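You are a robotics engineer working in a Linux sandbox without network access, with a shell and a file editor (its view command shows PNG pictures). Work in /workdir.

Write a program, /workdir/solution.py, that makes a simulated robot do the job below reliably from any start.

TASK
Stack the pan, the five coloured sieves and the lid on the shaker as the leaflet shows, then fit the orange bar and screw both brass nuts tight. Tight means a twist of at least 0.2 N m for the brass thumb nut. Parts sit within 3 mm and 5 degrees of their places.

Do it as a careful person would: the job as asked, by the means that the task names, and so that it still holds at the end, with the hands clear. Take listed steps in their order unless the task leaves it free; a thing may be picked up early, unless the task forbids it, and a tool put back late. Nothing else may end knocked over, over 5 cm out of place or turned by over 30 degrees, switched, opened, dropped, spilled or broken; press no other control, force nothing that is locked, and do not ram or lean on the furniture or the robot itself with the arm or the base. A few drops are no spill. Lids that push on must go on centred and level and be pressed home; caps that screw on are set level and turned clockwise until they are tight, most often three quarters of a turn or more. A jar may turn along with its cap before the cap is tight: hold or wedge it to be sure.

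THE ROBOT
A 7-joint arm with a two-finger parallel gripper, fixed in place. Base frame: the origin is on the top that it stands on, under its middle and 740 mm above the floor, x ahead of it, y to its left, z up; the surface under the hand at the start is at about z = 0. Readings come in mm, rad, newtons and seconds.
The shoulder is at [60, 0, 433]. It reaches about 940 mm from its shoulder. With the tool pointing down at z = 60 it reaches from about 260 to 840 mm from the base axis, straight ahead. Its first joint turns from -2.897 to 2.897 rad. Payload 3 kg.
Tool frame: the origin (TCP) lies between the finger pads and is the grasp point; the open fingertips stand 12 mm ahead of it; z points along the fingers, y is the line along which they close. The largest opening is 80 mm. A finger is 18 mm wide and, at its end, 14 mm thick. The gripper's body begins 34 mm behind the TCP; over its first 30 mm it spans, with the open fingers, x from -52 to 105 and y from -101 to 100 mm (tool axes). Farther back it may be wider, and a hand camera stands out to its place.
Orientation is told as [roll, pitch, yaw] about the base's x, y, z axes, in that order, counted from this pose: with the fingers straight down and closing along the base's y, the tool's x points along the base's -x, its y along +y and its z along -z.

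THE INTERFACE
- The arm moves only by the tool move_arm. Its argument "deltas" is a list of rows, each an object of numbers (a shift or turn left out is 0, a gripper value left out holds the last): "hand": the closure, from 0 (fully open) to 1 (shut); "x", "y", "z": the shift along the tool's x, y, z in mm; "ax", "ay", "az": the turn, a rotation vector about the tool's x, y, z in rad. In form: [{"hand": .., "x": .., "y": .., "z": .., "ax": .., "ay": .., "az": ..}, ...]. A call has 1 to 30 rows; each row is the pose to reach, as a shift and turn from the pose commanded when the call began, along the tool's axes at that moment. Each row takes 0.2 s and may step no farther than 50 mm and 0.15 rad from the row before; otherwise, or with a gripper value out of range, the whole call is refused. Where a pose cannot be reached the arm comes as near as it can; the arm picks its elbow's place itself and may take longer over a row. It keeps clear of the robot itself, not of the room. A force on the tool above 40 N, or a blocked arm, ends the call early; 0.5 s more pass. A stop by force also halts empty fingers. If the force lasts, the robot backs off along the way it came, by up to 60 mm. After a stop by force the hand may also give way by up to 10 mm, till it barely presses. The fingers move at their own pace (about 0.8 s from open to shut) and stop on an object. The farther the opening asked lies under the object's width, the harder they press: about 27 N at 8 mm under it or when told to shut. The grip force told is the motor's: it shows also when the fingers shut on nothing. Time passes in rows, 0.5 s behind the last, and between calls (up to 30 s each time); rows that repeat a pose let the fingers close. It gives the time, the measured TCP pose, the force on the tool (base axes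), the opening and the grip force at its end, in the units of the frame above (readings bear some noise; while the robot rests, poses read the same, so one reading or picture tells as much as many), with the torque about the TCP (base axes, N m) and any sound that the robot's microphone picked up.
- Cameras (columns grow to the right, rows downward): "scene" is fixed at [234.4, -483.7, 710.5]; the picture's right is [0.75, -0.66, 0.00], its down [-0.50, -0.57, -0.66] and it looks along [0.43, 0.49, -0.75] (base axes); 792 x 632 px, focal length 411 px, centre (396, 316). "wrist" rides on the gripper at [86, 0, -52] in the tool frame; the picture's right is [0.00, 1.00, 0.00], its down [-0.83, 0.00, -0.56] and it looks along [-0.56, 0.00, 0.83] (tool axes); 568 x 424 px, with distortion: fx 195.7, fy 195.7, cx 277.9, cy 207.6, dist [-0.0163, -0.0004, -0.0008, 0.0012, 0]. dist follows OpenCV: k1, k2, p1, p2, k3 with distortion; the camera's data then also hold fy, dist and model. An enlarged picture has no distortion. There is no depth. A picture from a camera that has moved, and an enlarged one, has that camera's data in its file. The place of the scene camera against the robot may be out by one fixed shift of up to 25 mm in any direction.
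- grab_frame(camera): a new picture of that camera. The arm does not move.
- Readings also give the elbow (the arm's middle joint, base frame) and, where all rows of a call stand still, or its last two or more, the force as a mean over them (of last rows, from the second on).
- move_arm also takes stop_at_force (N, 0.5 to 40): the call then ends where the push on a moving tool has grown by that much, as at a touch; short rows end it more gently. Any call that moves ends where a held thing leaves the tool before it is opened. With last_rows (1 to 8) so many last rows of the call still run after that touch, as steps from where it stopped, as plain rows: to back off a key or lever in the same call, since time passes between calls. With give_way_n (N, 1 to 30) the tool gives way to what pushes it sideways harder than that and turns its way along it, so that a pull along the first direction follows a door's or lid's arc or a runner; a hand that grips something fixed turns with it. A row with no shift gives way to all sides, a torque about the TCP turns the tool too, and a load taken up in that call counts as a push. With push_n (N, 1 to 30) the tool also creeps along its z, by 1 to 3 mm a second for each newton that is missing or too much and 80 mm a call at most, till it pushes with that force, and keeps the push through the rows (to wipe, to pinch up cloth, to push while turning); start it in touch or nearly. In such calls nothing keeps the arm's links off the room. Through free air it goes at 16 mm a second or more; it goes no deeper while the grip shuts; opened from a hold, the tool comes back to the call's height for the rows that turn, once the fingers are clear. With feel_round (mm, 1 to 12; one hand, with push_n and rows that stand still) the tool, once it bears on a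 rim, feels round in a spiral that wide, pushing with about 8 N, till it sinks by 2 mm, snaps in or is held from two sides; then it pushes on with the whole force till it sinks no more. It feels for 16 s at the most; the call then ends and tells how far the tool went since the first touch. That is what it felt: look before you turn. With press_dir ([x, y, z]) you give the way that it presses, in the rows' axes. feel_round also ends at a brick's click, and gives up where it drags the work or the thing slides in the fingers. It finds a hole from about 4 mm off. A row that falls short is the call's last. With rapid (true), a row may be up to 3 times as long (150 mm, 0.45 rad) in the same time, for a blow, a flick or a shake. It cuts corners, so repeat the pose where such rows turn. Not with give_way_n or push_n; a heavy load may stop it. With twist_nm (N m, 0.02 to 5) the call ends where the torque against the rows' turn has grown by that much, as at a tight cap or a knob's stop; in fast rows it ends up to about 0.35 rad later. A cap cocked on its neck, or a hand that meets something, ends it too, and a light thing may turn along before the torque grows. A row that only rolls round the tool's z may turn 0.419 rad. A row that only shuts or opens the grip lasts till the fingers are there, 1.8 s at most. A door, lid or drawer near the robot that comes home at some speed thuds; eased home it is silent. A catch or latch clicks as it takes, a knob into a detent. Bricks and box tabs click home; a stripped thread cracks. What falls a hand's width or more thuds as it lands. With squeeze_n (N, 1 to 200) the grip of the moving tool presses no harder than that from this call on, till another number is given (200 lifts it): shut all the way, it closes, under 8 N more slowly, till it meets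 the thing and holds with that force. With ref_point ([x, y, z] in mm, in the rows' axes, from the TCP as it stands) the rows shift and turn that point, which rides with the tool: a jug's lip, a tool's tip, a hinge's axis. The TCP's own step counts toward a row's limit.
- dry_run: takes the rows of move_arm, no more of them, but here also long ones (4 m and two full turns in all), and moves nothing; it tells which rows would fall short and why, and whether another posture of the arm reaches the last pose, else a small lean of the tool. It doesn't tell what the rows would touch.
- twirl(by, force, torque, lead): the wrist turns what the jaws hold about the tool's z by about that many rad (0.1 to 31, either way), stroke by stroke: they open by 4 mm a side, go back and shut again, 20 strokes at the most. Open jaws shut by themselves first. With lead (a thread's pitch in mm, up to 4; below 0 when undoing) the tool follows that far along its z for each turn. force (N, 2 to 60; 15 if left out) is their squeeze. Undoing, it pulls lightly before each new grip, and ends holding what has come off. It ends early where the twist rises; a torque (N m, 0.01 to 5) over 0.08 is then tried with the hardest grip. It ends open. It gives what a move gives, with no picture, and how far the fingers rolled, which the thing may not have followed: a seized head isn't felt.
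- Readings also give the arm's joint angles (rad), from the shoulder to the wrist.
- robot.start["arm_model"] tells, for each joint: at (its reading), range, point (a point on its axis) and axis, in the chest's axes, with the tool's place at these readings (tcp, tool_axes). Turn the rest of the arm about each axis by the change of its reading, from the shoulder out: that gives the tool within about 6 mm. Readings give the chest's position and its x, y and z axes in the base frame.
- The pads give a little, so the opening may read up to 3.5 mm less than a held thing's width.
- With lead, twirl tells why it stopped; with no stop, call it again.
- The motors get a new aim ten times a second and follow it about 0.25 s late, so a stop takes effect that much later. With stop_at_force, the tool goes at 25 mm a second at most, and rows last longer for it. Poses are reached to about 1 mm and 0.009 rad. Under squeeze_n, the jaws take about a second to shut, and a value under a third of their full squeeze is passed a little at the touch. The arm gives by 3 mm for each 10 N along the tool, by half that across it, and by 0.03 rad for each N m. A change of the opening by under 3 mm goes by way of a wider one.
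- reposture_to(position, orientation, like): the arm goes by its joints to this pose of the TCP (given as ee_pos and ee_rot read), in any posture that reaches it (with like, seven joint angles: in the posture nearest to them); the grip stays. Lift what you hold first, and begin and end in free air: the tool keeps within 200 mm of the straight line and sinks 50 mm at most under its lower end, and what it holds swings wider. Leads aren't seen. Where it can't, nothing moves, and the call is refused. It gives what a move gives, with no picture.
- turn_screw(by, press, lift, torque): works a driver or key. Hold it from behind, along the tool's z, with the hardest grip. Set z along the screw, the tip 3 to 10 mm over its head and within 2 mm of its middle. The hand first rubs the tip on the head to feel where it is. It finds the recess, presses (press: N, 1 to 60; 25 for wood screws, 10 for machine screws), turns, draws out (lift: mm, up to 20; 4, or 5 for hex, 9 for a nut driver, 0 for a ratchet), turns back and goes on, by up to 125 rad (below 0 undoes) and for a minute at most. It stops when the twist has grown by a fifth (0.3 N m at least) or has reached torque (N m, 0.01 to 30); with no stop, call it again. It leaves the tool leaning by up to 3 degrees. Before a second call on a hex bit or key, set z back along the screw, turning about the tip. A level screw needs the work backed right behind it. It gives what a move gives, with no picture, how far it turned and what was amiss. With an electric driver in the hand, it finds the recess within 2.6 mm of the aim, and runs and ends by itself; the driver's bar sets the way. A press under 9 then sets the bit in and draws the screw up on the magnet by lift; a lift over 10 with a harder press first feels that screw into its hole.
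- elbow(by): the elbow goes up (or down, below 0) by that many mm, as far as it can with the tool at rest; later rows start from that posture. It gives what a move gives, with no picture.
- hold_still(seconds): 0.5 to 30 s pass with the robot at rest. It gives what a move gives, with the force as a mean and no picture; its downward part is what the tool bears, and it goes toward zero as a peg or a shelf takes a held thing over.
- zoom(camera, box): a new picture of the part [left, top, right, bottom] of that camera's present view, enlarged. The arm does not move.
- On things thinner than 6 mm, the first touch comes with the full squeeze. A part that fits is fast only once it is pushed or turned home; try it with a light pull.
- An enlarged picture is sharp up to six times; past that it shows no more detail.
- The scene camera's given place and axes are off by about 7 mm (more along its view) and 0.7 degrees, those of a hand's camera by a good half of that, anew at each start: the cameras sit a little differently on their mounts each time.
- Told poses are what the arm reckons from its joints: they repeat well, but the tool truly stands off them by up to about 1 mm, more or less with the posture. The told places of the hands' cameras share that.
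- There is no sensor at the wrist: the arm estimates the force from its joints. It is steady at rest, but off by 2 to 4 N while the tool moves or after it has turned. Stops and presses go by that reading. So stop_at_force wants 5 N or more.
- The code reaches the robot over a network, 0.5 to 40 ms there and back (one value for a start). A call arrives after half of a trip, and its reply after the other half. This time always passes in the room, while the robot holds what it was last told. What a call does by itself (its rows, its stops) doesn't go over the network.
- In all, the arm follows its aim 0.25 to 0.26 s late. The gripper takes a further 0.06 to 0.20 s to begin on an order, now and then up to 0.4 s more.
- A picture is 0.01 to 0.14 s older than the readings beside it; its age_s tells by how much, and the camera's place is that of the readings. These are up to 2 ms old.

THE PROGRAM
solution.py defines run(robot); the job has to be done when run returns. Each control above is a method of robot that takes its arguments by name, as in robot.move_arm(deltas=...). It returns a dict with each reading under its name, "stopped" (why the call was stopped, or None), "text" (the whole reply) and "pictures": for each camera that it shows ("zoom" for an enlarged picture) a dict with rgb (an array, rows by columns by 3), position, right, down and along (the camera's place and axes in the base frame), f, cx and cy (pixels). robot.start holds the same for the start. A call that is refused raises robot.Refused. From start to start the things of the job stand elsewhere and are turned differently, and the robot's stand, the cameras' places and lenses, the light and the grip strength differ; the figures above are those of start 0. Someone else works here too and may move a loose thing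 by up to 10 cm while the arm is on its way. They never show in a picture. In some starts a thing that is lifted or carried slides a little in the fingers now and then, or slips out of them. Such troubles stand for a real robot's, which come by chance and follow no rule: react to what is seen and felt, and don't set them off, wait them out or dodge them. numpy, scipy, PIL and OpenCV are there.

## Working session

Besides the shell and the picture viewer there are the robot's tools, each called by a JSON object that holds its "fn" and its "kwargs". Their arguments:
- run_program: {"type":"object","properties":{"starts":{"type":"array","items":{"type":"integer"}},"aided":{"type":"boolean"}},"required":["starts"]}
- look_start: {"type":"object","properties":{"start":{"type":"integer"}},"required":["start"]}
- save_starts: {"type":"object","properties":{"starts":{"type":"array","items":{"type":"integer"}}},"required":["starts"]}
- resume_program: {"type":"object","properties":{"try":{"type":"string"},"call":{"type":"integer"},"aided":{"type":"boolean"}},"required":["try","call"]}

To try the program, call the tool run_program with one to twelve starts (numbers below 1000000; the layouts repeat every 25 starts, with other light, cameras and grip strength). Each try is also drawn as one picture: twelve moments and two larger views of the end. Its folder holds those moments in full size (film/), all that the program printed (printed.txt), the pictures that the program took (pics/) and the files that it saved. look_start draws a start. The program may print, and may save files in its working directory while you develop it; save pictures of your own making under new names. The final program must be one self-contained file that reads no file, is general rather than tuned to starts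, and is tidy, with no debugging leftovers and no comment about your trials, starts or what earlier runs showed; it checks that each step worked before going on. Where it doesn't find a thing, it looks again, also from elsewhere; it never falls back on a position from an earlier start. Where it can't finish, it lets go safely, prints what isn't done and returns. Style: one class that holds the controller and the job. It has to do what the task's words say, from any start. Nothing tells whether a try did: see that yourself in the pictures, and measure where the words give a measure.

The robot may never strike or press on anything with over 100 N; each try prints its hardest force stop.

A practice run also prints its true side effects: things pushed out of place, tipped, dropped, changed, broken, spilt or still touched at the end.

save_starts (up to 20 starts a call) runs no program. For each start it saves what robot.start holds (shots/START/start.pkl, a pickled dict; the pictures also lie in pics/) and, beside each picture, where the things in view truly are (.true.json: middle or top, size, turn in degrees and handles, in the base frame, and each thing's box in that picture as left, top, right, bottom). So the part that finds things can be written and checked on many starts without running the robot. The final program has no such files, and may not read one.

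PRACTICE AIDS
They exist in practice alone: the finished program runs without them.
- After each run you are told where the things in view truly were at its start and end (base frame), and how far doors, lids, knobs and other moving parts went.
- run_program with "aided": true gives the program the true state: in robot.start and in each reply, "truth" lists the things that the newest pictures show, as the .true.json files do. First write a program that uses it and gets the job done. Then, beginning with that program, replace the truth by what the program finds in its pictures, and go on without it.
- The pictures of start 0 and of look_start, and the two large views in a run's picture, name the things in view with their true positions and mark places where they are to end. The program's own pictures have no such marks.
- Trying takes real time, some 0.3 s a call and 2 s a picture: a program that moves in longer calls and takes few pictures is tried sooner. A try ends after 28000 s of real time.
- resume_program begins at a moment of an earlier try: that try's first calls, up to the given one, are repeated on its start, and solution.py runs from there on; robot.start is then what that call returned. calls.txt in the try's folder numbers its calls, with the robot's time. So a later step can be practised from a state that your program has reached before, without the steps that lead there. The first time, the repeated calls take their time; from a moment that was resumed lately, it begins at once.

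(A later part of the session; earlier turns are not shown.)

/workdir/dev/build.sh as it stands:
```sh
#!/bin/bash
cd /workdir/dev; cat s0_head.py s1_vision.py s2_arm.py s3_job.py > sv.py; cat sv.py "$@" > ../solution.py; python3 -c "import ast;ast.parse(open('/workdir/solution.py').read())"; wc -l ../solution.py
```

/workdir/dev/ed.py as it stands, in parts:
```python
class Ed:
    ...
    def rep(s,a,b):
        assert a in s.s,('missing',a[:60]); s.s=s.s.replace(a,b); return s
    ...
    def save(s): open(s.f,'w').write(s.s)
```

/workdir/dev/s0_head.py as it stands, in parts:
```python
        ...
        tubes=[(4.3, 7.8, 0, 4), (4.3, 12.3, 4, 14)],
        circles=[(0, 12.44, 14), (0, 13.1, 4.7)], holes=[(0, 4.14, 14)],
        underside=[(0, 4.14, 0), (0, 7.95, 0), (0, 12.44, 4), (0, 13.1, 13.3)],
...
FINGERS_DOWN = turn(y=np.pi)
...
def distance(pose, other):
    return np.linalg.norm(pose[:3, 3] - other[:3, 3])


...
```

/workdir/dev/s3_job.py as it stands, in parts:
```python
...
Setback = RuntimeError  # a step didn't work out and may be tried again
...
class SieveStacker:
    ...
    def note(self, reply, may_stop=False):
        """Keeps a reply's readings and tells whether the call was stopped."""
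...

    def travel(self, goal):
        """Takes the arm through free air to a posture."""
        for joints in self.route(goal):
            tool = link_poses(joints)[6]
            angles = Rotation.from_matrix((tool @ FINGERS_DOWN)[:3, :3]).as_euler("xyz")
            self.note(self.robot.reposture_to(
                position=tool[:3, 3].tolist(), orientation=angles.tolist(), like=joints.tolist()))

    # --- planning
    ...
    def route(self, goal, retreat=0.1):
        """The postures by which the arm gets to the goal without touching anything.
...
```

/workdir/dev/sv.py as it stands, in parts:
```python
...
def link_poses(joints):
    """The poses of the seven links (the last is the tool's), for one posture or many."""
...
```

```bash
cd /workdir/dev && sed -n 380,742p s3_job.py
```

```text
            raise Setback("the shaker can't be made out well enough")
        self.mount = result[0]
        self.set_shaker(result[1] @ shift(z=STUD_TOP))

        # The arm's reckoning drifts with its posture, so the ring is measured from down there.
        self.visit(0, -60, 90, np.pi / 2)
        view = self.look(apply(self.shaker, ring(50, SEAT_Z + 5, 8)))
        foot, quality = locate(SHAPES["shaker"], view, self.shaker, (4, 4, 0.5, 1e-4, 1e-4, 1e-4))
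        if quality < LEAST_QUALITY:
            raise Setback("the shaker's ring isn't where it should be")
        self.drift = apply(inverse(self.shaker), foot[:3, 3])[:2] / (STUD_TOP - SEAT_Z)

    def survey(self):
        """Looks over the bench, from one lookout after another, until nothing is missing."""
        area, sightings = (self.shaker, 520, 380), []
        wanted = Counter(self.unfitted())
        for lookout in LOOKOUTS:
            if not self.visit(*lookout):
                continue
            view = self.panorama()
            view.balance = self.balance = colour_balance(view, self.shaker)
            for part in find_parts(view, area, wanted):
                x, y, _ = abs(apply(inverse(self.shaker), part.pose[:3, 3]))
                if x > 100 or y > 60:
                    sightings.append(part)
            self.loose = distinct(sightings)
            grid, bare, covered = bench_map(view, area)
            if not len(self.leaflet):
                self.leaflet = leaflet_balls(grid, bare, covered, self.shaker)
            if lookout is LOOKOUTS[0]:
                known = [shaker_bulk(self.shaker)] + list(map(bulk, self.loose + self.fitted))
                self.clutter = clutter_balls(grid, covered, view.eye, np.concatenate(known))
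            if len(self.leaflet) and not wanted - Counter(part.name for part in self.loose):
                return

    def search(self, name):
        """Looks closely at all that might be a fallen part, and gives the likeliest, or None."""
        shape, found = SHAPES[form_of(name)], []
        ledges = [part.pose[2, 3] + part.shape["face"]
                  for part in self.fitted if part.name != "nut"]
        areas = [((self.shaker @ shift(z=z), 110, 70), 3) for z in [SEAT_Z] + ledges[-2:]]
        areas.append(((self.shaker, 520, 450), 16))
        known = [part for part in self.loose + self.fitted if part.doubt < 0.35]

        def is_new(pose):
            return all(distance(pose, part.pose) > 10 for part in known)

        for lookout in LOOKOUTS:
            if not self.visit(*lookout):
                continue
            view = self.panorama()
            for area, count in areas:
                for guess in filter(is_new, part_guesses(shape, view, area, count)):
                    part = self.examine(make_part(name, guess))
                    if part and part.doubt < 0.33 and is_new(part.pose):
                        if part.doubt < 0.2:
                            return part
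                        found.append(part)
        return min(found, key=lambda part: part.doubt, default=None)

    # --- the steps of the job

    def seats(self):
        """The parts in the order of their fitting, each with its place."""
        places = [(name, 0, SEAT_Z + NEST_PITCH * level) for level, name in enumerate(STACK)]
        places += [("bar", 0, BAR_Z), ("nut", -ROD_X, THREAD_START), ("nut", ROD_X, THREAD_START)]
        return [make_part(name, self.shaker @ shift(x, 0, z) @ shift(*self.drift * (STUD_TOP - z)))
                for name, x, z in places]

    def unfitted(self):
        return [part.name for part in self.seats()[len(self.fitted):]]

    def look_at_seat(self, target):
        """The part's pose if it lies on or near its seat, else None."""
        x, y, z = target.shape["grips"][0]
        way = self.plan_delivery(target.shape, inverse(fingertips_at(x, y, z + 20)), target.pose)
        if way is None:
            return None
        self.set_fingers(target.shape["gape"])
        self.travel(way.joints)
        self.move(way.poses[1], stop_at_force=8)
        pose = self.measure(target.name, shift(z=5) @ target.pose, 12, 10, 0.3, on_studs=True)
        self.move(way.poses[0])
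        return pose

    def find(self, target):
        """Where the part for a seat is. Each vain trip lessens the trust in a doubtful sighting."""
        if all(part.name != target.name for part in self.loose):
            self.survey()
        pose = self.look_at_seat(target) if self.last_seat is target else None
        if pose is None:
            self.last_seat = None
        else:
            self.loose.insert(0, make_part(target.name, pose, doubt=0.1))
        for part in self.loose:
            if part.name == target.name and part.doubt * len(self.shunned) < 0.4:
                return part
        self.loose = [part for part in self.loose if part.name != target.name]
        part = self.search(target.name)
        if part is None:
            raise Setback(f"the {target.name} is nowhere to be seen")
        self.loose.append(part)
        return part

    def forget(self, part):
        self.loose = [other for other in self.loose if other is not part]

    def approach(self, part, seat, planner):
        """Hovers over a part, planning anew until it is seen to lie as was thought.

        Gives the way down to it, or None if the planner finds none.
        """
        # The part itself may have been taken for clutter.
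        self.clutter = self.clutter[cdist(self.clutter[:, :2], bulk(part)[:, :2]).min(1) > 25]
        for _ in range(3):
            way = planner(part, seat)
            if way is None:
                return None
            self.set_fingers(part.shape["gape"])
            self.travel(way.joints)
            seen, planned = self.examine(part), part.pose
            if seen is None:
                break
            vars(part).update(vars(seen))
            if (abs(step_between(planned, part.pose)) < [4, 4, 4, 0.04, 0.04, 0.04]).all():
                way.poses = part.pose @ inverse(planned) @ way.poses
                return way
        self.shunned.append(way.joints)
        raise Setback(f"the {part.name} isn't where it was seen")

    def slide_clear(self, part, seat):
        """Draws a part that the fingers can't get round to a handier spot, with their tips."""
        way = self.approach(part, seat, self.plan_slide)
        self.forget(part)
        if way is None:
            self.shunned.append(self.joints)
            raise Setback(f"the hand can't get at the {part.name}")
        press = shift(z=-2.5) @ way.poses[1]
        self.set_fingers(way.opening)
        self.ease_down(shift(z=6) @ press)
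        self.move(press, pace=1.5)
        if self.move(way.pull @ press, stop_at_force=25):
            raise Setback(f"the {part.name} caught on something")
        self.lift(HOVER)

    def has_hold(self, part):
        """Whether the shut fingers are on a part as planned."""
        if self.opening < 0.5 or abs(self.opening - part.shape["width"]) > 4:
            return False
        if part.name == "nut" or tilt_of(part.pose) > 0.05:
            return True  # such a part may shift as the fingers shut
        pose = self.measure(part.name, part.pose, 5, 3, 0.08, least=0.27)  # it may be half hidden
        return pose is not None and distance(pose, part.pose) < 6

    def pick_up(self, part, way):
        hover, work = way.poses
        near = shift(*(hover - work)[:3, 3] / 8) @ work
        if self.move(near, stop_at_force=8) or self.move(work, stop_at_force=8):
            raise Setback(f"the hand met something on its way to the {part.name}")
        self.set_fingers(0)
        if not self.has_hold(part):
            self.shunned.append(way.joints)
            raise Setback(f"the fingers didn't close on the {part.name}")
        self.forget(part)
        self.held = make_part(part.name, inverse(self.tool) @ part.pose)
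        self.move(hover)

    def release(self):
        part, self.held = self.held, None
        self.set_fingers(part.shape["gape"])

    def lift(self, height):
        """Raises the hand. A held part that doesn't follow a light pull is fast, and is let go."""
        goal = shift(z=height) @ self.tool
        if self.held and self.move(shift(z=8) @ self.tool, pace=1.5, stop_at_force=12):
            self.release()
        self.move(goal, pace=5 if self.held else 25)

    def set_down(self):
        """Puts the held part on a free spot of the bench, as nearly upright as the hand can."""
        part, ways = self.held, []
        lean = np.arctan2(part.pose[0, 2], -part.pose[2, 2])
        possible = np.clip(lean, min(LEANS), max(LEANS))

        def hand():
            return inverse(part.pose) if abs(lean - possible) < 0.15 else fingertips_at(
                0, 0, 2, possible)

        spots = self.free_spots(part.shape, self.tool)[:40:5]
        for (cost, spot), yaw in itertools.product(spots, span(3, 0.5)):
            work = spot @ turn(z=yaw) @ hand()
            ways.append((cost, [shift(z=HOVER) @ work, work]))
        way = self.plan(ways, part.shape["gape"])
        if way is None:
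            raise Setback(f"there is no room to put the {part.name} down")
        spot = levelled(way.poses[-1] @ inverse(hand()), 0)
        self.travel(way.joints)
        if lean == possible and part.doubt < 1:
            self.measure_held()
        self.move(shift(z=8) @ spot @ hand(), stop_at_force=8)
        self.move(spot @ hand(), pace=1.5, stop_at_force=7)
        self.release()
        self.loose.insert(0, make_part(part.name, spot))
        self.lift(HOVER)

    def lower_onto(self, target):
        """Leaves the held part in its seat, trying a little to each side if it catches."""
        overlap = target.shape["overlap"]
        for offset in np.r_[np.zeros((1, 3)), ring(1.1, 0, 4)]:
            self.measure_held()
            work = shift(*offset) @ target.pose @ inverse(self.held.pose)
            self.ease_down(shift(z=overlap + 2) @ work)
            self.move(shift(z=-0.3) @ work, pace=1.5, stop_at_force=9)
            if sits_at(self.measure_held(on_studs=True), target, play=overlap / 2):
                self.release()
            self.lift(30)
            if not self.held:
                return
        raise Setback(f"the {target.name} didn't go down into its place")

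    def deliver(self, target, way):
        """Takes the held part along a planned way to its seat and leaves it there."""
        gate, above, work = way.poses
        target.pose = work @ self.held.pose
        self.travel(way.joints)
        pose = self.measure_held()
        if tilt_of(pose) > 0.1 or distance(pose, gate @ inverse(work) @ target.pose) > 9:
            raise Setback(f"the {target.name} has shifted in the fingers")
        self.last_seat = target
        self.move(above)
        self.lower_onto(target)
        if not sits_at(self.measure(target.name, target.pose, 2, 5, 0.08, on_studs=True), target):
            raise Setback(f"the {target.name} doesn't sit in its place")
        if target.name in STACK:
            self.move(gate)

    def fit(self, target):
        """Fetches a part and puts it in its place, changing the grip on it if need be."""
        for _ in range(6):
            if self.held:
                way = self.plan_delivery(target.shape, self.held.pose, target.pose)
                if way and self.held.doubt < 1:
                    self.deliver(target, way)
                    return
                self.set_down()
            part, way = self.find(target), None
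            if not sits_at(part.pose, target):
                way = self.approach(part, target.pose, self.plan_grasp)
            if sits_at(part.pose, target):
                self.forget(part)
                return
            if way:
                self.pick_up(part, way)
            else:
                self.slide_clear(part, target.pose)
        raise Setback(f"no grip on the {target.name} lets it reach its place")

    def stroke(self, nut, angle, squeeze, steps=1):
        """Turns a nut clockwise, in steps.

        Gives the greatest twist felt, and whether the nut stood so fast that its knurls prised
        the fingers apart as they slid round it.
        """
        self.roll(STROKE_START - self.joints[6])
        grip = shift(*apply(nut.pose, nut.shape["grips"][0]) + [0, 0, 12])
        if distance(self.tool, grip) > 1.2:
            self.move(grip @ turn(z=yaw_of(self.tool @ FINGERS_DOWN)) @ FINGERS_DOWN, pace=4)
        sink = np.clip(nut.pose[2, 3] - NUT_Z, 0, THREAD_PITCH * angle / (2 * np.pi))
        twists, openings = [self.twist], []
        self.set_fingers(0, squeeze)
        for _ in range(steps):
            self.roll(angle / steps, sink / steps)
            twists.append(self.twist)
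            openings.append(self.opening)
        self.set_fingers(nut.shape["gape"])
        nut.pose = shift(z=-sink) @ nut.pose
        # The reading drifts as the wrist rolls, so it counts from those with the fingers open.
        twist = (twists - np.linspace(twists[0], self.twist, steps + 1)).max()
        return twist, (openings - np.minimum.accumulate(openings)).max() > 0.35

    def gauge(self, nut):
        """Sees how high a nut is on its stud."""
        pose = self.measure("nut", nut.pose, 1, 9, 0.01, on_studs=True)
        if pose is None:
            raise Setback("the nut can't be made out on its stud")
        nut.pose = levelled(nut.pose, max(pose[2, 3], NUT_Z))

    def tighten(self, nut):
        """Runs a nut down its stud and twists it until the fingers slide round it."""
        grip = shift(*nut.shape["grips"][0]) @ shift(z=12) @ FINGERS_DOWN
        works = [nut.pose @ spin @ grip for spin in same_looks(nut.shape)]
        way = self.plan([(0, [shift(z=30) @ work, work]) for work in works], nut.shape["gape"], nut)
        if way is None:
            raise Setback("the hand can't get at the nut to turn it")
        self.set_fingers(nut.shape["gape"])
        self.travel(way.joints)
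        self.ease_down(way.poses[-1])
        while nut.pose[2, 3] > NUT_Z + 1:
            self.stroke(nut, 5.0, LIGHT_GRIP)
        signs = []
        for _ in range(6):
            for _ in range(3):
                self.stroke(nut, 1.5, FIRM_GRIP)  # brisk strokes draw it tighter than slow ones
            twist, stood_fast = self.stroke(nut, 0.9, FIRM_GRIP, steps=12)
            signs.append((twist > 1.5 * NUT_TORQUE, stood_fast))
            is_tight = all(signs[-1]) or np.sum(signs) >= 4
            if is_tight:
                break
        self.lift(35)
        self.gauge(nut)
        if not is_tight or nut.pose[2, 3] > NUT_Z + 1.2:
            raise Setback("the nut isn't tight yet")

    def back_off(self):
        """Gets the hand out of whatever it was doing."""
        if not self.held:
            self.set_fingers(max(self.opening, min(self.opening + 12, 40)))
            self.loose = []
        if self.tool[2, 3] < STUD_TOP + 40:
            self.lift(40)

    def persist(self, step, *arguments):
        """Tries a step until it works; tells whether it did."""
        self.shunned = []
        for _ in range(ATTEMPTS):
            try:
                step(*arguments)
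                return True
            except self.troubles as trouble:
                print(f"Setback: {trouble}")
            with suppress(*self.troubles):
                self.back_off()
        return False

    def withdraw(self):
        """Puts down whatever is in the hand and takes the hand clear of everything."""
        if self.held:
            with suppress(*self.troubles):
                self.set_down()
        if self.held:
            self.move(shift(z=12 - self.tool[2, 3]) @ self.tool, stop_at_force=7)
            self.release()
        self.lift(80)

    def work(self):
        """Does as much of the job as can be done, and says what is left."""
        if not self.persist(self.take_bearings):
            print("Nothing is done: the shaker wasn't found.")
            return
        undone = []
        for target in self.seats():
            if not self.persist(self.fit, target):
                undone += [f"the {name} isn't fitted" for name in self.unfitted()]
                break
            self.fitted.append(target)
            if target.name == "nut" and not self.persist(self.tighten, target):
                undone.append("a nut isn't tight")
        self.persist(self.withdraw)
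        print(f"Not done: {', '.join(undone)}." if undone else "The stack is built and clamped.")


def run(robot):
    SieveStacker(robot).work()
```

```bash
cd /workdir/dev && cat ed.py && python - <<'E'
from ed import Ed
Ed("s0_head.py").rep("circles=[(0, 12.44, 14), (0, 13.1, 4.7)], holes=[(0, 4.14, 14)],","circles=[(0, 12.44, 14), (0, 13.1, 4.6), (0, 8, -0.1)], holes=[(0, 4.14, 14)],").save()
Ed("s3_job.py").rep('''                return
        raise Setback(f"the {target.name} didn't go down into its place")''','''                return
        self.held.doubt = 1
        raise Setback(f"the {target.name} didn't go down into its place")''').rep('''    def travel(self, goal):
        """Takes the arm through free air to a posture."""
        for joints in self.route(goal):
            tool = link_poses(joints)[6]
            angles = Rotation.from_matrix((tool @ FINGERS_DOWN)[:3, :3]).as_euler("xyz")
            self.note(self.robot.reposture_to(
                position=tool[:3, 3].tolist(), orientation=angles.tolist(), like=joints.tolist()))
''','''    def reposture(self, joints):
        tool = link_poses(joints)[6]
        angles = Rotation.from_matrix((tool @ FINGERS_DOWN)[:3, :3]).as_euler("xyz")
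        self.note(self.robot.reposture_to(
            position=tool[:3, 3].tolist(), orientation=angles.tolist(), like=joints.tolist()))

    def travel(self, goal):
        """Takes the arm through free air to a posture.

        A nut would roll far if it were flung, so it is carried in short, gentle stretches.
        """
        stretch = 45 if self.held and self.held.name == "nut" else np.inf
        for stop in self.route(goal):
            count = int(distance(self.tool, link_poses(stop)[6]) / stretch) + 1
            for joints in np.linspace(self.joints, stop, count + 1)[1:]:
                self.reposture(joints)
''').save()
E
cat d2.py; ./build.sh d2.py
```

```text
class Ed:
    def __init__(s,f): s.f='/workdir/dev/'+f; s.s=open(s.f).read()
    def rep(s,a,b):
        assert a in s.s,('missing',a[:60]); s.s=s.s.replace(a,b); return s
    def sub(s,a,b,new):
        i=s.s.index(a); j=s.s.index(b,i+1) if b else len(s.s); s.s=s.s[:i]+new+s.s[j:]; return s
    def save(s): open(s.f,'w').write(s.s)


import pickle, time, traceback, builtins, sys
np.set_printoptions(precision=2,suppress=True,linewidth=200)
OUT=open('out.txt','w'); LOG=[]; ME=[]
def say(*a): builtins.print(f"{ME[0].t if ME else 0:6.1f}",*a,file=OUT,flush=True)
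SEEN=Counter()
def print(*a):
    say('PRINT',*a); SEEN[str(a[0])]+=1
    if 'nowhere' in str(a[0]) or SEEN[str(a[0])]>3 and 'slipped' not in str(a[0]): raise KeyError('give up')
def rel(T):
    s=ME[0]; L=inverse(s.shaker)@T if s.shaker is not None else T
    return f"({L[0,3]:.1f},{L[1,3]:.1f},{L[2,3]:.1f}|z {L[0,2]:.3f},{L[1,2]:.3f},{L[2,2]:.1f}|x {np.degrees(np.arctan2(L[1,0],L[0,0])):.0f})"
_locate=locate; LAST=[None]
def locate(*a):
    r=_locate(*a); LAST[0]=r; return r
_scr=scrutinize; SC=[None]
def scrutinize(*a):
    SC[0]=_scr(*a); return SC[0]
class Dev(SieveStacker):
    t=0
    def note(self,reply,*a,**k):
        self.t=reply['time_s']; self.reply=reply
        try: return super().note(reply,*a,**k)
        finally:
            tx=reply['text']
            if reply['stopped'] or any(w in tx for w in('reach','leant','thud','crack','rolled')): say('  NOTE',sys._getframe(1).f_code.co_name,rel(self.tool) if ME else '',reply['force'],self.opening,self.joints if '40 N' in tx else '','|'.join(l for l in tx.split('\n') if l.split(':')[0] not in reply or l.startswith(('stopped','sound')))[:260])
    def enlarge(self,box):
        v=super().enlarge(box); d={k:x for k,x in vars(v).items() if k not in('slopes','rgb')}
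        f=sys._getframe(1); names=[]
        while f: names.append(f.f_code.co_name); f=f.f_back
        d.update(rgb=v.rgb.astype(np.uint8),tag=[n for n in names if n in vars(SieveStacker) and n not in('look','measure','work','fit','persist')],mount=self.mount,opening=self.opening,t=self.t); LOG.append(d); return v
    def measure(self,name,expected,*a,**k):
        r=super().measure(name,expected,*a,**k); p,q=LAST[0]; LOG[-1].update(name=name,expected=expected,pose=p,quality=q,args=a)
        say('  meas',len(LOG)-1,'/'.join(LOG[-1]['tag'][:3]),name,f"q{q:.2f}",rel(p),'d',step_between(expected,p)[:3].round(1)); return r
    def plan(self,ways,*a,**k):
        t=time.time(); r=super().plan(ways,*a,**k); who=sys._getframe(1).f_code.co_name
        if who!='visit' and sys._getframe(2).f_code.co_name!='plan_grasp' or r is None: say(' plan',who,f"{time.time()-t:.1f}s",r and (f"{r.cost:.1f}",rel(r.poses[0]),rel(r.poses[-1]),str(r.joints)))
        return r
    def route(self,goal,**k):
        t=time.time(); r=super().route(goal,**k)
        if k: say('  LAX')
        if len(r)>1 or time.time()-t>2: say('  route',f"{time.time()-t:.1f}s",*[rel(link_poses(q)[6]) for q in r[:-1]])
        return r
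    def travel(self,goal):
        super().travel(goal); e=np.linalg.norm(link_poses(goal)[:,:3,3]-link_poses(self.joints)[:,:3,3],axis=1)
        if e.max()>8: say('  posture off',e.round(0),self.joints-goal)
    def survey(self,*a):
        t=time.time(); super().survey(*a); say(' survey',f"{time.time()-t:.1f}s",*[p.name+rel(p.pose).split('|')[0]+(f" tilt {tilt_of(p.pose):.2f}" if tilt_of(p.pose)>.02 else '')+')' for p in self.loose],'leaflet',apply(inverse(self.shaker),self.leaflet[:,:3].mean(0)).round() if len(self.leaflet) else None,'clutter',len(self.clutter))
    def move(self,goal,*a,**k):
        r=super().move(goal,*a,**k); who=sys._getframe(1).f_code.co_name
        if who in('lower_onto','slide_clear'): say('   mv',who,(step_between(goal,self.tool)*[1,1,1,1e3,1e3,1e3]).round(1),self.reply['force'],self.opening)
        return r
    def stroke(self,nut,angle,sq,steps=1):
        r=super().stroke(nut,angle,sq,steps)
        if steps>1: say('  stroke',angle,'%.2f%s'%(r[0],'+' if r[1] else '-'),rel(self.tool).split('|')[0])
        return r
    def pick_up(self,*a):
        super().pick_up(*a); self.grip=max(self.grip,self.reply['finger_force'])
    grip=0
    def examine(self,part):
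        r=super().examine(part); p=SC[0]; LOG[-1].update(name=part.name,expected=part.pose,pose=p.pose,quality=1-p.doubt)
        if r or sys._getframe(1).f_code.co_name!='search': say('  exam',len(LOG)-1,sys._getframe(1).f_code.co_name,part.name,f"q{1-p.doubt:.2f}",bool(r),rel(p.pose),'d',step_between(part.pose,p.pose)[:3].round(1))
        return r
    def take_bearings(self):
        super().take_bearings(); say(' bearings mount',step_between(self.told_mount,self.mount)*[1,1,1,1e3,1e3,1e3],'drift',self.drift*201,'q %.2f'%LAST[0][1],rel(LAST[0][0]))
    def fit(self,target):
        say('FIT',target.name); return super().fit(target)
def run(robot):
    if 'wrist' not in robot.start['pictures']: robot.start['pictures']=robot.grab_frame(camera='wrist')['pictures']
    s=Dev(robot); ME.append(s); t=time.time()
    try: s.work()
    except Exception: say('CRASH',traceback.format_exc())
    say('END grip',s.grip,'real',round(time.time()-t),'shaker',s.shaker[:2,3],np.degrees(yaw_of(s.shaker)).round(1))
    pickle.dump((s.shaker,LOG),open('log.pkl','wb'))
    pickle.dump({k:v for k,v in vars(s).items() if k not in('robot','lens','reply','view')},open('state.pkl','wb'))
1709 ../solution.py
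```

```bash
cd /workdir/dev && cat s1_vision.py
```

```text
# ------------------------------------------------------------------------------------ pictures


def gradients(rgb):
    """An image with its colour slopes and their noise level."""
    rgb = rgb.astype(np.float32)
    smooth = cv2.GaussianBlur(rgb, (0, 0), 1.1)
    gx, gy = (cv2.Sobel(smooth, -1, *order, scale=1 / 8) for order in ((1, 0), (0, 1)))
    grain = np.percentile(np.sqrt((gx ** 2 + gy ** 2).sum(-1)), 35)
    return dict(rgb=rgb, slopes=(gx, gy), grain=max(0.25, grain))


def make_view(picture):
    """A picture with its camera."""
    axes = np.array([picture["right"], picture["down"], picture["along"]], float)
    return SimpleNamespace(
        **gradients(picture["rgb"]), eye=np.array(picture["position"], float),
        axes=Rotation.from_matrix(axes).as_matrix(), f=picture["f"],
        centre=np.array([picture["cx"], picture["cy"]]) - 0.5, hand=None)


def camera_pose(view):
    pose = shift(*view.eye)
    pose[:3, :3] = view.axes.T
    return pose


def place_camera(view, pose):
    view.eye, view.axes = pose[:3, 3], pose[:3, :3].T


def project(view, points):
    local = (points - view.eye) @ view.axes.T
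    return view.f * local[..., :2] / np.maximum(local[..., 2:], 1e-3) + view.centre


def pixels_per_mm(view, points):
    return view.f / np.maximum((points - view.eye) @ view.axes[2], 1.0)


def read(image, pixels, outside=0.0):
    """The image's values at a 2-D array of pixel places."""
    return cv2.remap(image, pixels.astype(np.float32), None, cv2.INTER_LINEAR,
                     borderValue=(outside,) * 4)


def in_sight(view, points):
    """Which points lie within the picture and not behind the gripper."""
    pixels = project(view, points)
    seen = ((pixels > 2) & (pixels < np.array(view.rgb.shape[1::-1]) - 3)).all(-1)
    if view.hand is not None:
        to_tool = inverse(view.tool)
        eye = apply(to_tool, view.eye)
        rays = apply(to_tool, points) - eye + 1e-9
        for low, high in view.hand:
            a, b = (low - eye) / rays, (high - eye) / rays
            enter, leave = np.minimum(a, b).max(-1), np.maximum(a, b).min(-1)
            seen &= (enter > leave) | (enter > 1) | (leave < 0)
    return seen


def unhidden(shape, pose, view, points):
    """Which points, given in a shape's frame, show in the view."""
    rays = unit(apply(inverse(pose), view.eye) - points)
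    x, y, z = (points[:, None] + rays[:, None] * np.arange(0.7, 90, 1.1)[:, None]).T
    radius, inside = np.hypot(x, y), np.zeros(x.shape, bool)
    for inner, outer, bottom, top in shape.get("tubes", ()):
        inside |= (radius >= inner) & (radius < outer) & (z > bottom) & (z < top)
    for half_x, half_y, top in shape.get("boxes", ()):
        inside |= (abs(x) < half_x) & (abs(y) < half_y) & (z > 0) & (z < top)
    return ~inside.any(0) & in_sight(view, apply(pose, points))


def edges_of(shape, eye):
    """Points on a shape's edges and their tangents, in its frame."""
    edges, around = [], np.cross([0, 0, 1], ring(1, 0, 60))
    circles = shape["circles"] + shape.get("holes", [])
    for x, radius, z in circles if eye[2] > 0 else shape.get("underside", circles):
        edges.append((ring(radius, z, 60, x), around))
    for half_x, half_y, z in shape.get("frames", ()):
        edges.append((lattice(span(half_x - 3, 6), [-half_y, half_y], z), [1, 0, 0]))
        edges.append((lattice([-half_x, half_x], span(half_y - 3, 4), z), [0, 1, 0]))
    for x, radius, bottom, top in shape.get("posts", ()):
        graze = np.arccos(radius / max(radius, np.hypot(eye[0] - x, eye[1])))
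        for angle in np.arctan2(eye[1], eye[0] - x) + np.array([-graze, graze]):
            edges.append((lattice(x + radius * np.cos(angle), radius * np.sin(angle),
                                  np.linspace(bottom, top, 10)), [0, 0, 1]))
    return (np.concatenate([points for points, _ in edges]),
            np.concatenate([np.broadcast_to(way, points.shape) for points, way in edges]))


def outline(shape, pose, view):
    """A shape's visible edge points (in its frame) and the edges' normals in the picture."""
    points, tangents = edges_of(shape, apply(inverse(pose), view.eye))
    seen = unhidden(shape, pose, view, points)
    points, tangents = points[seen], tangents[seen]
    pixels = project(view, apply(pose, points))
    normals = unit(project(view, apply(pose, points + 0.1 * tangents)) - pixels)[:, ::-1] * [1, -1]
    cells = np.rint(2 * pixels / pixels_per_mm(view, pose[:3, 3]))
    apart = np.sort(np.unique(cells, axis=0, return_index=True)[1])
    return points[apart], normals[apart]


def doubled(directions):
    """Directions in a plane with their angles doubled, so that opposite ones become the same."""
    x, y = directions[:, 0], directions[:, 1]
    return np.c_[x * x - y * y, 2 * x * y]


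def edge_field(slopes, grain, blur):
    """Each pixel's edge direction as a double-angle vector, nearly one long on a clear edge."""
    gx, gy = slopes
    field = np.dstack([(gx * gx - gy * gy).sum(-1), 2 * (gx * gy).sum(-1)])
    field = cv2.GaussianBlur(field, (0, 0), blur)
    power = np.linalg.norm(field, axis=-1)
    around = cv2.GaussianBlur(power, (0, 0), 2 + 2 * blur)
    return field / (0.7 * power + 0.5 * around + float(2.5 * grain) ** 2)[..., None]


def best_match(shape, view, pose, freedom):
    """Searches round a pose, from coarse to fine, for the one whose outline lies best on edges.

    freedom: how far each of the pose's six numbers may be off.
    """
    points, normals = outline(shape, pose, view)
    if len(points) < 20:
        return pose
    thinning = len(points) // 160 + 1
    points, wanted = points[::thinning], doubled(normals[::thinning])
    levers = np.r_[1, 1, 1, np.sqrt((points ** 2).sum(1).mean() - (points ** 2).mean(0))]
    scale, chance = pixels_per_mm(view, pose[:3, 3]), np.random.default_rng(0)
    steps = chance.uniform(-1, 1, (1500, 6)) * freedom
    for coarseness in np.geomspace(max(1.2, (levers * freedom).max() / 4), 0.4, 6):
        turns = Rotation.from_rotvec(steps[:, 3:]).as_matrix()
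        pixels = project(view, apply(pose, points @ turns.transpose(0, 2, 1) + steps[:, None, :3]))
        left, top = (max(0, int(pixels[..., i].min()) - 8) for i in (0, 1))
        right, bottom = (int(pixels[..., i].max()) + 8 for i in (0, 1))
        field = edge_field([s[top:bottom, left:right] for s in view.slopes], view.grain,
                           np.clip(0.5 * coarseness * scale, 0.5, 10))
        scores = (read(field, pixels - (left, top)) * wanted).sum((1, 2))
        best = steps[np.argsort(-scores)[:25]]
        jitter = chance.normal(size=(600, 6)) * np.minimum(freedom, coarseness / levers) / 2
        steps = np.r_[best, np.repeat(best, 24, 0) + jitter].clip(np.negative(freedom), freedom)
    return nudged(pose, steps[0])


def edge_marks(shape, pose, view, reach):
    """The picture's edges that lie within reach (mm) of the outline's points."""
    points, normals = outline(shape, pose, view)
    if not len(points):
        return None
    world = apply(pose, points)
    pixels, scale = project(view, world), pixels_per_mm(view, world)
    taps = np.linspace(-1, 1, 31)
    offsets = np.maximum(reach * scale, 2.0)[:, None] * taps
    gx, gy = (read(s, pixels[:, None] + offsets[..., None] * normals[:, None])
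              for s in view.slopes)
    nx, ny = normals.T[..., None, None]
    across = np.linalg.norm(gx * nx + gy * ny, axis=-1)
    along = np.linalg.norm(gx * ny - gy * nx, axis=-1)
    peak = (across > 2.5 * view.grain) & (across > 2 * along)
    peak[:, 1:-1] &= (across[:, 1:-1] >= across[:, :-2]) & (across[:, 1:-1] > across[:, 2:])
    peak[:, [0, -1]] = False
    best = (peak * np.sqrt(across) * np.exp(-1.5 * taps ** 2)).argmax(1)
    found = peak.any(1)
    pixels += offsets[np.arange(len(points)), best, None] * normals
    return SimpleNamespace(view=view, points=points[found], normals=normals[found],
                           pixels=pixels[found], sought=len(points),
                           noise=np.hypot(0.6, 0.12 * scale[found]))


def misfit(marks, pose):
    """How far each edge mark lies off the outline, in units of its noise."""
    offsets = project(marks.view, apply(pose, marks.points)) - marks.pixels
    return (offsets * marks.normals).sum(1) / marks.noise


def solve(errors, step, freedom, rounds=5):
    """Adjusts step to make errors(step) small, giving little heed to those that stay large.

    freedom: how far each of step's numbers is likely to be from zero.
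    """
    freedom = np.asarray(freedom, float)
    for _ in range(rounds):
        now = errors(step)
        slopes = np.array([errors(step + 1e-3 * row) - now for row in np.diag(freedom)]) * 1e3
        weighted = slopes / (1 + (now / max(1, 2 * np.median(abs(now)))) ** 2)
        step = step - freedom * np.linalg.solve(weighted @ slopes.T + 9 * np.eye(len(step)),
                                                weighted @ now + 9 * step / freedom)
    return step


def locate(shape, view, expected, freedom, curved=False):
    """A shape's pose near the expected one, and the share of its outline that lies on edges.

    curved: an outline that is nearly straight counts for nothing, as it would fit any line.
    """
    pose = best_match(shape, view, expected, freedom)
    step = step_between(expected, pose)
    for reach in (1.3, 0.9, 0.8):
        marks = edge_marks(shape, pose, view, reach)
        if marks is None or len(marks.points) < 20:
            return pose, 0.0
        step = solve(lambda trial, m=marks: misfit(m, nudged(expected, trial)), step, freedom)
        pose = nudged(expected, step)
    normals = marks.normals[abs(misfit(marks, pose)) < 2]
    if curved and np.linalg.norm(doubled(normals).sum(0)) > 0.8 * len(normals):
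        return pose, 0.0
    return pose, len(normals) / max(50, marks.sought)


def flatten(view, plane, half_x, half_y, step):
    """The picture laid out on a plane: the grid's points, their colours and which are seen."""
    x, y = np.meshgrid(span(half_x, step), span(half_y, step))
    points = apply(plane, np.dstack([x, y, 0 * x]))
    return points, read(view.rgb, project(view, points)), in_sight(view, points)


def peaks(score, spacing, count, least):
    """Rows and columns of the highest local maxima."""
    tops = (score >= cv2.dilate(score, np.ones((spacing, spacing)))) & (score > least)
    return sorted(zip(*np.nonzero(tops)), key=lambda place: -score[place])[:count]


def turned_grid(half, step, yaw):
    """The coordinates of a square grid's points along axes that are turned by yaw."""
    x, y = np.meshgrid(*[np.arange(-(half // step), half // step + 1) * step] * 2)
    return x * np.cos(yaw) + y * np.sin(yaw), y * np.cos(yaw) - x * np.sin(yaw)


def zone_mean(image, zone):
    return cv2.filter2D(image.astype(np.float32), -1, (zone / zone.sum()).astype(np.float32))


def shaker_guesses(view, around, half, step):
    """Poses where the picture shows a bright ring on a dark mat within a bright border."""
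    points, rgb, seen = flatten(view, shift(*around[:2], SEAT_Z + 3), half, half, step)
    light = np.log(rgb.mean(-1) + 20)
    radius = np.hypot(*turned_grid(110, step, 0))
    inner = zone_mean(light, radius < 32)
    hoop = zone_mean(light, abs(radius - 38.5) < 3) - inner
    yaws = np.arange(18) * np.pi / 18
    scores = []
    for yaw in yaws:
        a, b = turned_grid(110, step, yaw)
        beyond = np.maximum(abs(a) - 87, abs(b) - 45)
        mat = (beyond < -3) & (radius > 45)
        dark = np.max([inner, zone_mean(light, mat & (a > 0)), zone_mean(light, mat & (a < 0))], 0)
        border = np.minimum(*(zone_mean(light, (abs(beyond - 4) < 4) & (side * b > 0))
                              for side in (-1, 1)))
        scores.append(border - dark)
    score = np.sqrt(np.max(scores, 0).clip(0) * hoop.clip(0))
    score *= zone_mean(seen, radius < 60) > 0.9
    return [shift(*points[i, j, :2]) @ turn(z=yaws[np.argmax([s[i, j] for s in scores])])
            for i, j in peaks(score, 25, 4, 0.08)]


def find_shaker(views, around, half):
    """The shaker's pose as the best of these views shows it, or None."""
    found = [(0.55, None)]
    for view in views:
        for pose in shaker_guesses(view, around, half, 3):
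            pose, quality = locate(SHAPES["shaker"], view, pose, (10, 10, 10, 0.02, 0.02, 0.13))
            found.append((quality, levelled(pose, 0)))
    return max(found, key=lambda entry: entry[0])[1]


def calibrate(views, mount, shaker):
    """The wrist camera's pose in the tool frame and the shaker's pose that best fit the views."""
    shape, marks = SHAPES["shaker"], []
    for view in views:
        pose, quality = locate(shape, view, shaker, (18, 18, 12, 0.02, 0.02, 0.05))
        if quality > 0.5:
            marks.append(edge_marks(shape, pose, view, 0.8))
    if len(marks) < 3:
        return None

    def poses(trial):
        for view in views:
            place_camera(view, view.tool @ nudged(mount, trial[:6]))
        return nudged(mount, trial[:6]), nudged(shaker, trial[6:])

    def errors(trial):
        pose = poses(trial)[1]
        return np.concatenate([misfit(m, pose) for m in marks])

    step = np.zeros(12)
    for _ in range(3):
        step = solve(errors, step, (4, 4, 4, 0.01, 0.01, 0.01, 10, 10, 0.2, 0.002, 0.002, 0.1))
        marks = [edge_marks(shape, poses(step)[1], m.view, 0.8) for m in marks]
    return poses(step)


def stitched(tiles):
    """One view made of enlarged pictures that were all taken from the same pose."""
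    f = tiles[0].f
    corners = np.concatenate([(np.array([(1, 1), np.array(t.rgb.shape[1::-1]) - 2]) - t.centre)
                              * f / t.f for t in tiles])
    centre, (width, height) = -corners.min(0), np.ptp(corners, axis=0).astype(int)
    rays = (np.dstack(np.meshgrid(np.arange(width), np.arange(height))) - centre) / f
    rgb = np.full((height, width, 3), np.nan, np.float32)
    for tile in tiles:
        rgb = np.where(np.isnan(rgb), read(tile.rgb, rays * tile.f + tile.centre, np.nan), rgb)
    return SimpleNamespace(**{**vars(tiles[0]), **gradients(np.nan_to_num(rgb)), "centre": centre})


def part_guesses(shape, view, area, count=10):
    """Upright poses on the table where the picture has edges like those of a shape's top face.

    area: a pose on the table with the half length and half width to search round it.
    """
    plane, half_x, half_y = area
    step = 1.0 if max(shape["half"]) < 20 else 2.0
    grid, rgb, _ = flatten(view, plane @ shift(z=shape["face"]), half_x, half_y, step)
    field = edge_field(gradients(rgb)["slopes"], view.grain, 0.8)
    points, tangents = edges_of(shape, np.array([0, 0, 1000]))
    top, reach = abs(points[:, 2] - shape["face"]) < 2, int(np.hypot(*shape["half"]) / step) + 1
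    yaws = np.arange(0, np.pi, 0.07) if "frames" in shape else [0.0]
    score, which = np.zeros(grid.shape[:2], np.float32), np.zeros(grid.shape[:2])
    for yaw in yaws:
        columns, rows, _ = np.rint(apply(turn(z=yaw), points[top]) / step).astype(int).T + reach
        kernel = np.zeros((2 * reach + 1, 2 * reach + 1, 2), np.float32)
        np.add.at(kernel, (rows, columns), -doubled(apply(turn(z=yaw), tangents[top])) / top.sum())
        match = sum(cv2.filter2D(field[..., i], -1, kernel[..., i]) for i in (0, 1))
        score, which = np.maximum(score, match), np.where(match > score, yaw, which)
    return [shift(*grid[place][:2], plane[2, 3]) @ turn(z=yaw_of(plane) + which[place])
            for place in peaks(score, 9, count, 0.22)]


def colour_balance(view, shaker):
    """The gains that undo the light's and the camera's cast on the bench round the shaker."""
    _, rgb, seen = flatten(view, shaker, 260, 240, MAP_STEP)
    return BENCH_COLOUR / np.median(rgb[seen], 0)


def shade(hue, saturation, brightness):
    """A colour as a point in a space where distance tells unlikeness."""
    angle = np.radians(hue)
    return np.array([saturation * np.cos(angle), saturation * np.sin(angle),
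                     0.3 * np.log(brightness + 0.01)])


def shades_along(circles, shape, pose, view):
    """The colour of each of a shape's circles that shows in the view."""
    shades = []
    for x, radius, z in circles:
        points = ring(radius, z, 60, x)
        points = apply(pose, points[unhidden(shape, pose, view, points)])
        if len(points):
            rgb = np.median(read(view.rgb, project(view, points)[None]), 1, keepdims=True)
            rgb *= view.balance / STEEL_BRIGHTNESS
            shades.append(shade(*cv2.cvtColor(rgb, cv2.COLOR_RGB2HSV)[0, 0]))
    return np.array(shades)


def identify(form, pose, view, names):
    """The named part that a thing of this form is most like in colour; None if it is like none."""
    shape = SHAPES[form]
    paint = shades_along(shape["paint"], shape, pose, view)
    steel = shades_along(shape.get("steel", ()), shape, pose, view)
    if not len(paint):
        return None
    chroma = max(paint[:, :2], key=np.linalg.norm)  # glare pales a colour
    seen = np.r_[chroma, paint[:, 2].mean() - (steel[:, 2].mean() if len(steel) else 0)]
    doubt, name = min((np.linalg.norm(seen - shade(*COLOURS[name])), name)
                      for name in names if form_of(name) == form)
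    return make_part(name, pose, doubt) if doubt < 0.35 else None


def find_parts(view, area, names):
    """Those of the named parts that stand upright on the bench within an area."""
    found = []
    for form in sorted(set(map(form_of, names))):
        shape = SHAPES[form]
        for guess in part_guesses(shape, view, area):
            pose, quality = locate(shape, view, guess, leeway(shape, 4, 1.5, 0.01))
            part = identify(form, pose, view, names) if quality > LEAST_QUALITY else None
            if part:
                found.append(make_part(part.name, levelled(pose, 0), part.doubt + 1 - quality))
    return found


def ways_to_lie(part):
    """The poses over the origin, each with its rest, in which a part may lie after a fall."""
    shape, level = part.shape, footing(part)[2, 3]
    if part.name == "nut":
        lies = [(shift(), UPRIGHT), (shift(), UPSIDE_DOWN)]
        lies += [(spin, ON_ITS_SIDE) for spin in same_looks(shape)[::2]]
    else:
        level = level - 12 if level > SEAT_Z + 12 else 0
        lies = [(shift(z=z), UPRIGHT) for z in (0, 12, 24, 36)]
        for slope in (turn(*axis) for axis in np.r_[ring(0.25, 0, 8), ring(0.55, 0, 12)]):
            lies.append((shift(z=np.hypot(*slope[2, :2] * shape["half"])) @ slope, UPRIGHT))
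    surface = shift(z=level) @ turn(z=yaw_of(footing(part)))
    return [(surface @ base @ rest, rest) for base, rest in lies]


def scrutinize(part, view):
    """How a part lies that shows about where expected: it may have tumbled or rest on things."""
    def tried(pose, rest, sideways, upward, tilt):
        yaw = leeway(part.shape, sideways, upward, tilt)[5] if abs(rest[2, 2]) > 0.5 else 0.3
        freedom = np.array([(sideways, sideways, upward), (tilt, tilt, yaw)]) @ abs(rest[:3, :3])
        pose, quality = locate(part.shape, view, pose, freedom.ravel(), is_round(part.shape))
        return make_part(part.name, pose, 1 - quality, rest)

    best = tried(part.pose, part.rest, 6, 3, 0.05)
    if best.doubt > 0.2:
        is_nut, others = part.name == "nut", []
        face = [0, 0, 9 if is_nut else part.shape["face"]]
        ray = apply(part.pose, face) - view.eye
        for pose, rest in ways_to_lie(part):
            point = apply(pose, face) - view.eye
            others.append(tried(shift(*ray * point[2] / ray[2] - point) @ pose, rest,
                                *((8, 1.5, 0.02) if is_nut else (12, 7, 0.18))))
        best = min([best] + [other for other in others if other.doubt < best.doubt - 0.06],
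                   key=lambda each: each.doubt)
    base = footing(best)
    if base[2, 3] < 3 and tilt_of(base) < 0.06:
        best.pose = levelled(base, 0) @ best.rest
    return best


def bench_map(view, area):
    """A grid on the bench, which of its points are seen bare and which are seen covered."""
    grid, rgb, seen = flatten(view, *area, MAP_STEP)
    light = np.log(cv2.GaussianBlur(rgb, (0, 0), 0.7) + 10)
    near = seen & (np.linalg.norm(grid - area[0][:3, 3], axis=-1) < 280)
    red, green, blue = np.moveaxis(light - np.median(light[near], 0), -1, 0)
    warmth, tinge = red - blue, green - 0.6 * red - 0.4 * blue
    bare = (warmth > -0.27) & (warmth < 0.38) & (abs(tinge) < 0.08) & (green > -0.75)
    bare = cv2.morphologyEx(bare.astype(np.uint8), cv2.MORPH_CLOSE, np.ones((3, 3))) > 0
    return grid, seen & bare, seen & ~bare


def leaflet_balls(grid, bare, covered, shaker):
    """The leaflet that faces the shaker as balls, found by its straight foot; none if unseen."""
    half = LEAFLET_WIDTH / 2
    best, foot = 0.55, None
    for yaw in np.r_[span(0.3, 0.03), np.pi + span(0.3, 0.03)]:
        a, b = turned_grid(half + 60, MAP_STEP, yaw)
        behind = abs(b - 15) < 15
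        score = (zone_mean(covered, behind & (abs(a) < half))
                 * zone_mean(bare, (abs(b + 10) < 10) & (abs(a) < half))
                 * (2 + zone_mean(bare, behind & (abs(abs(a) - half - 25) < 20))) / 3)
        score *= apply(inverse(shaker @ turn(z=yaw)), grid)[..., 1] > 100
        if score.max() > best:
            best = score.max()
            foot = shift(*grid.reshape(-1, 3)[score.argmax()]) @ turn(z=yaw_of(shaker) + yaw)
    if foot is None:
        return np.zeros((0, 4))
    sheet = lattice(span(half, 21), 0, np.linspace(0, LEAFLET_HEIGHT, 14))
    return balls_at(apply(foot @ turn(x=-LEAFLET_LEAN), sheet), 6)


def clutter_balls(grid, covered, eye, known):
    """Low heaps of balls where the bench is covered by something other than the known balls."""
    depth = cv2.distanceTransform(covered.astype(np.uint8), cv2.DIST_L2, 3)[::3, ::3] * MAP_STEP
    fringe = (depth > 0) & (depth < 50)
    points = grid[::3, ::3][fringe]
    points[:, 2] = np.minimum(10 + 1.5 * depth[fringe], 55)
    stretch = eye[2] / (eye[2] - known[:, 2])
    shadows = eye[:2] + (known[:, :2] - eye[:2]) * stretch[:, None]
    return balls_at(points[(cdist(points[:, :2], shadows) > 20 + known[:, 3] * stretch).all(1)], 5)
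```

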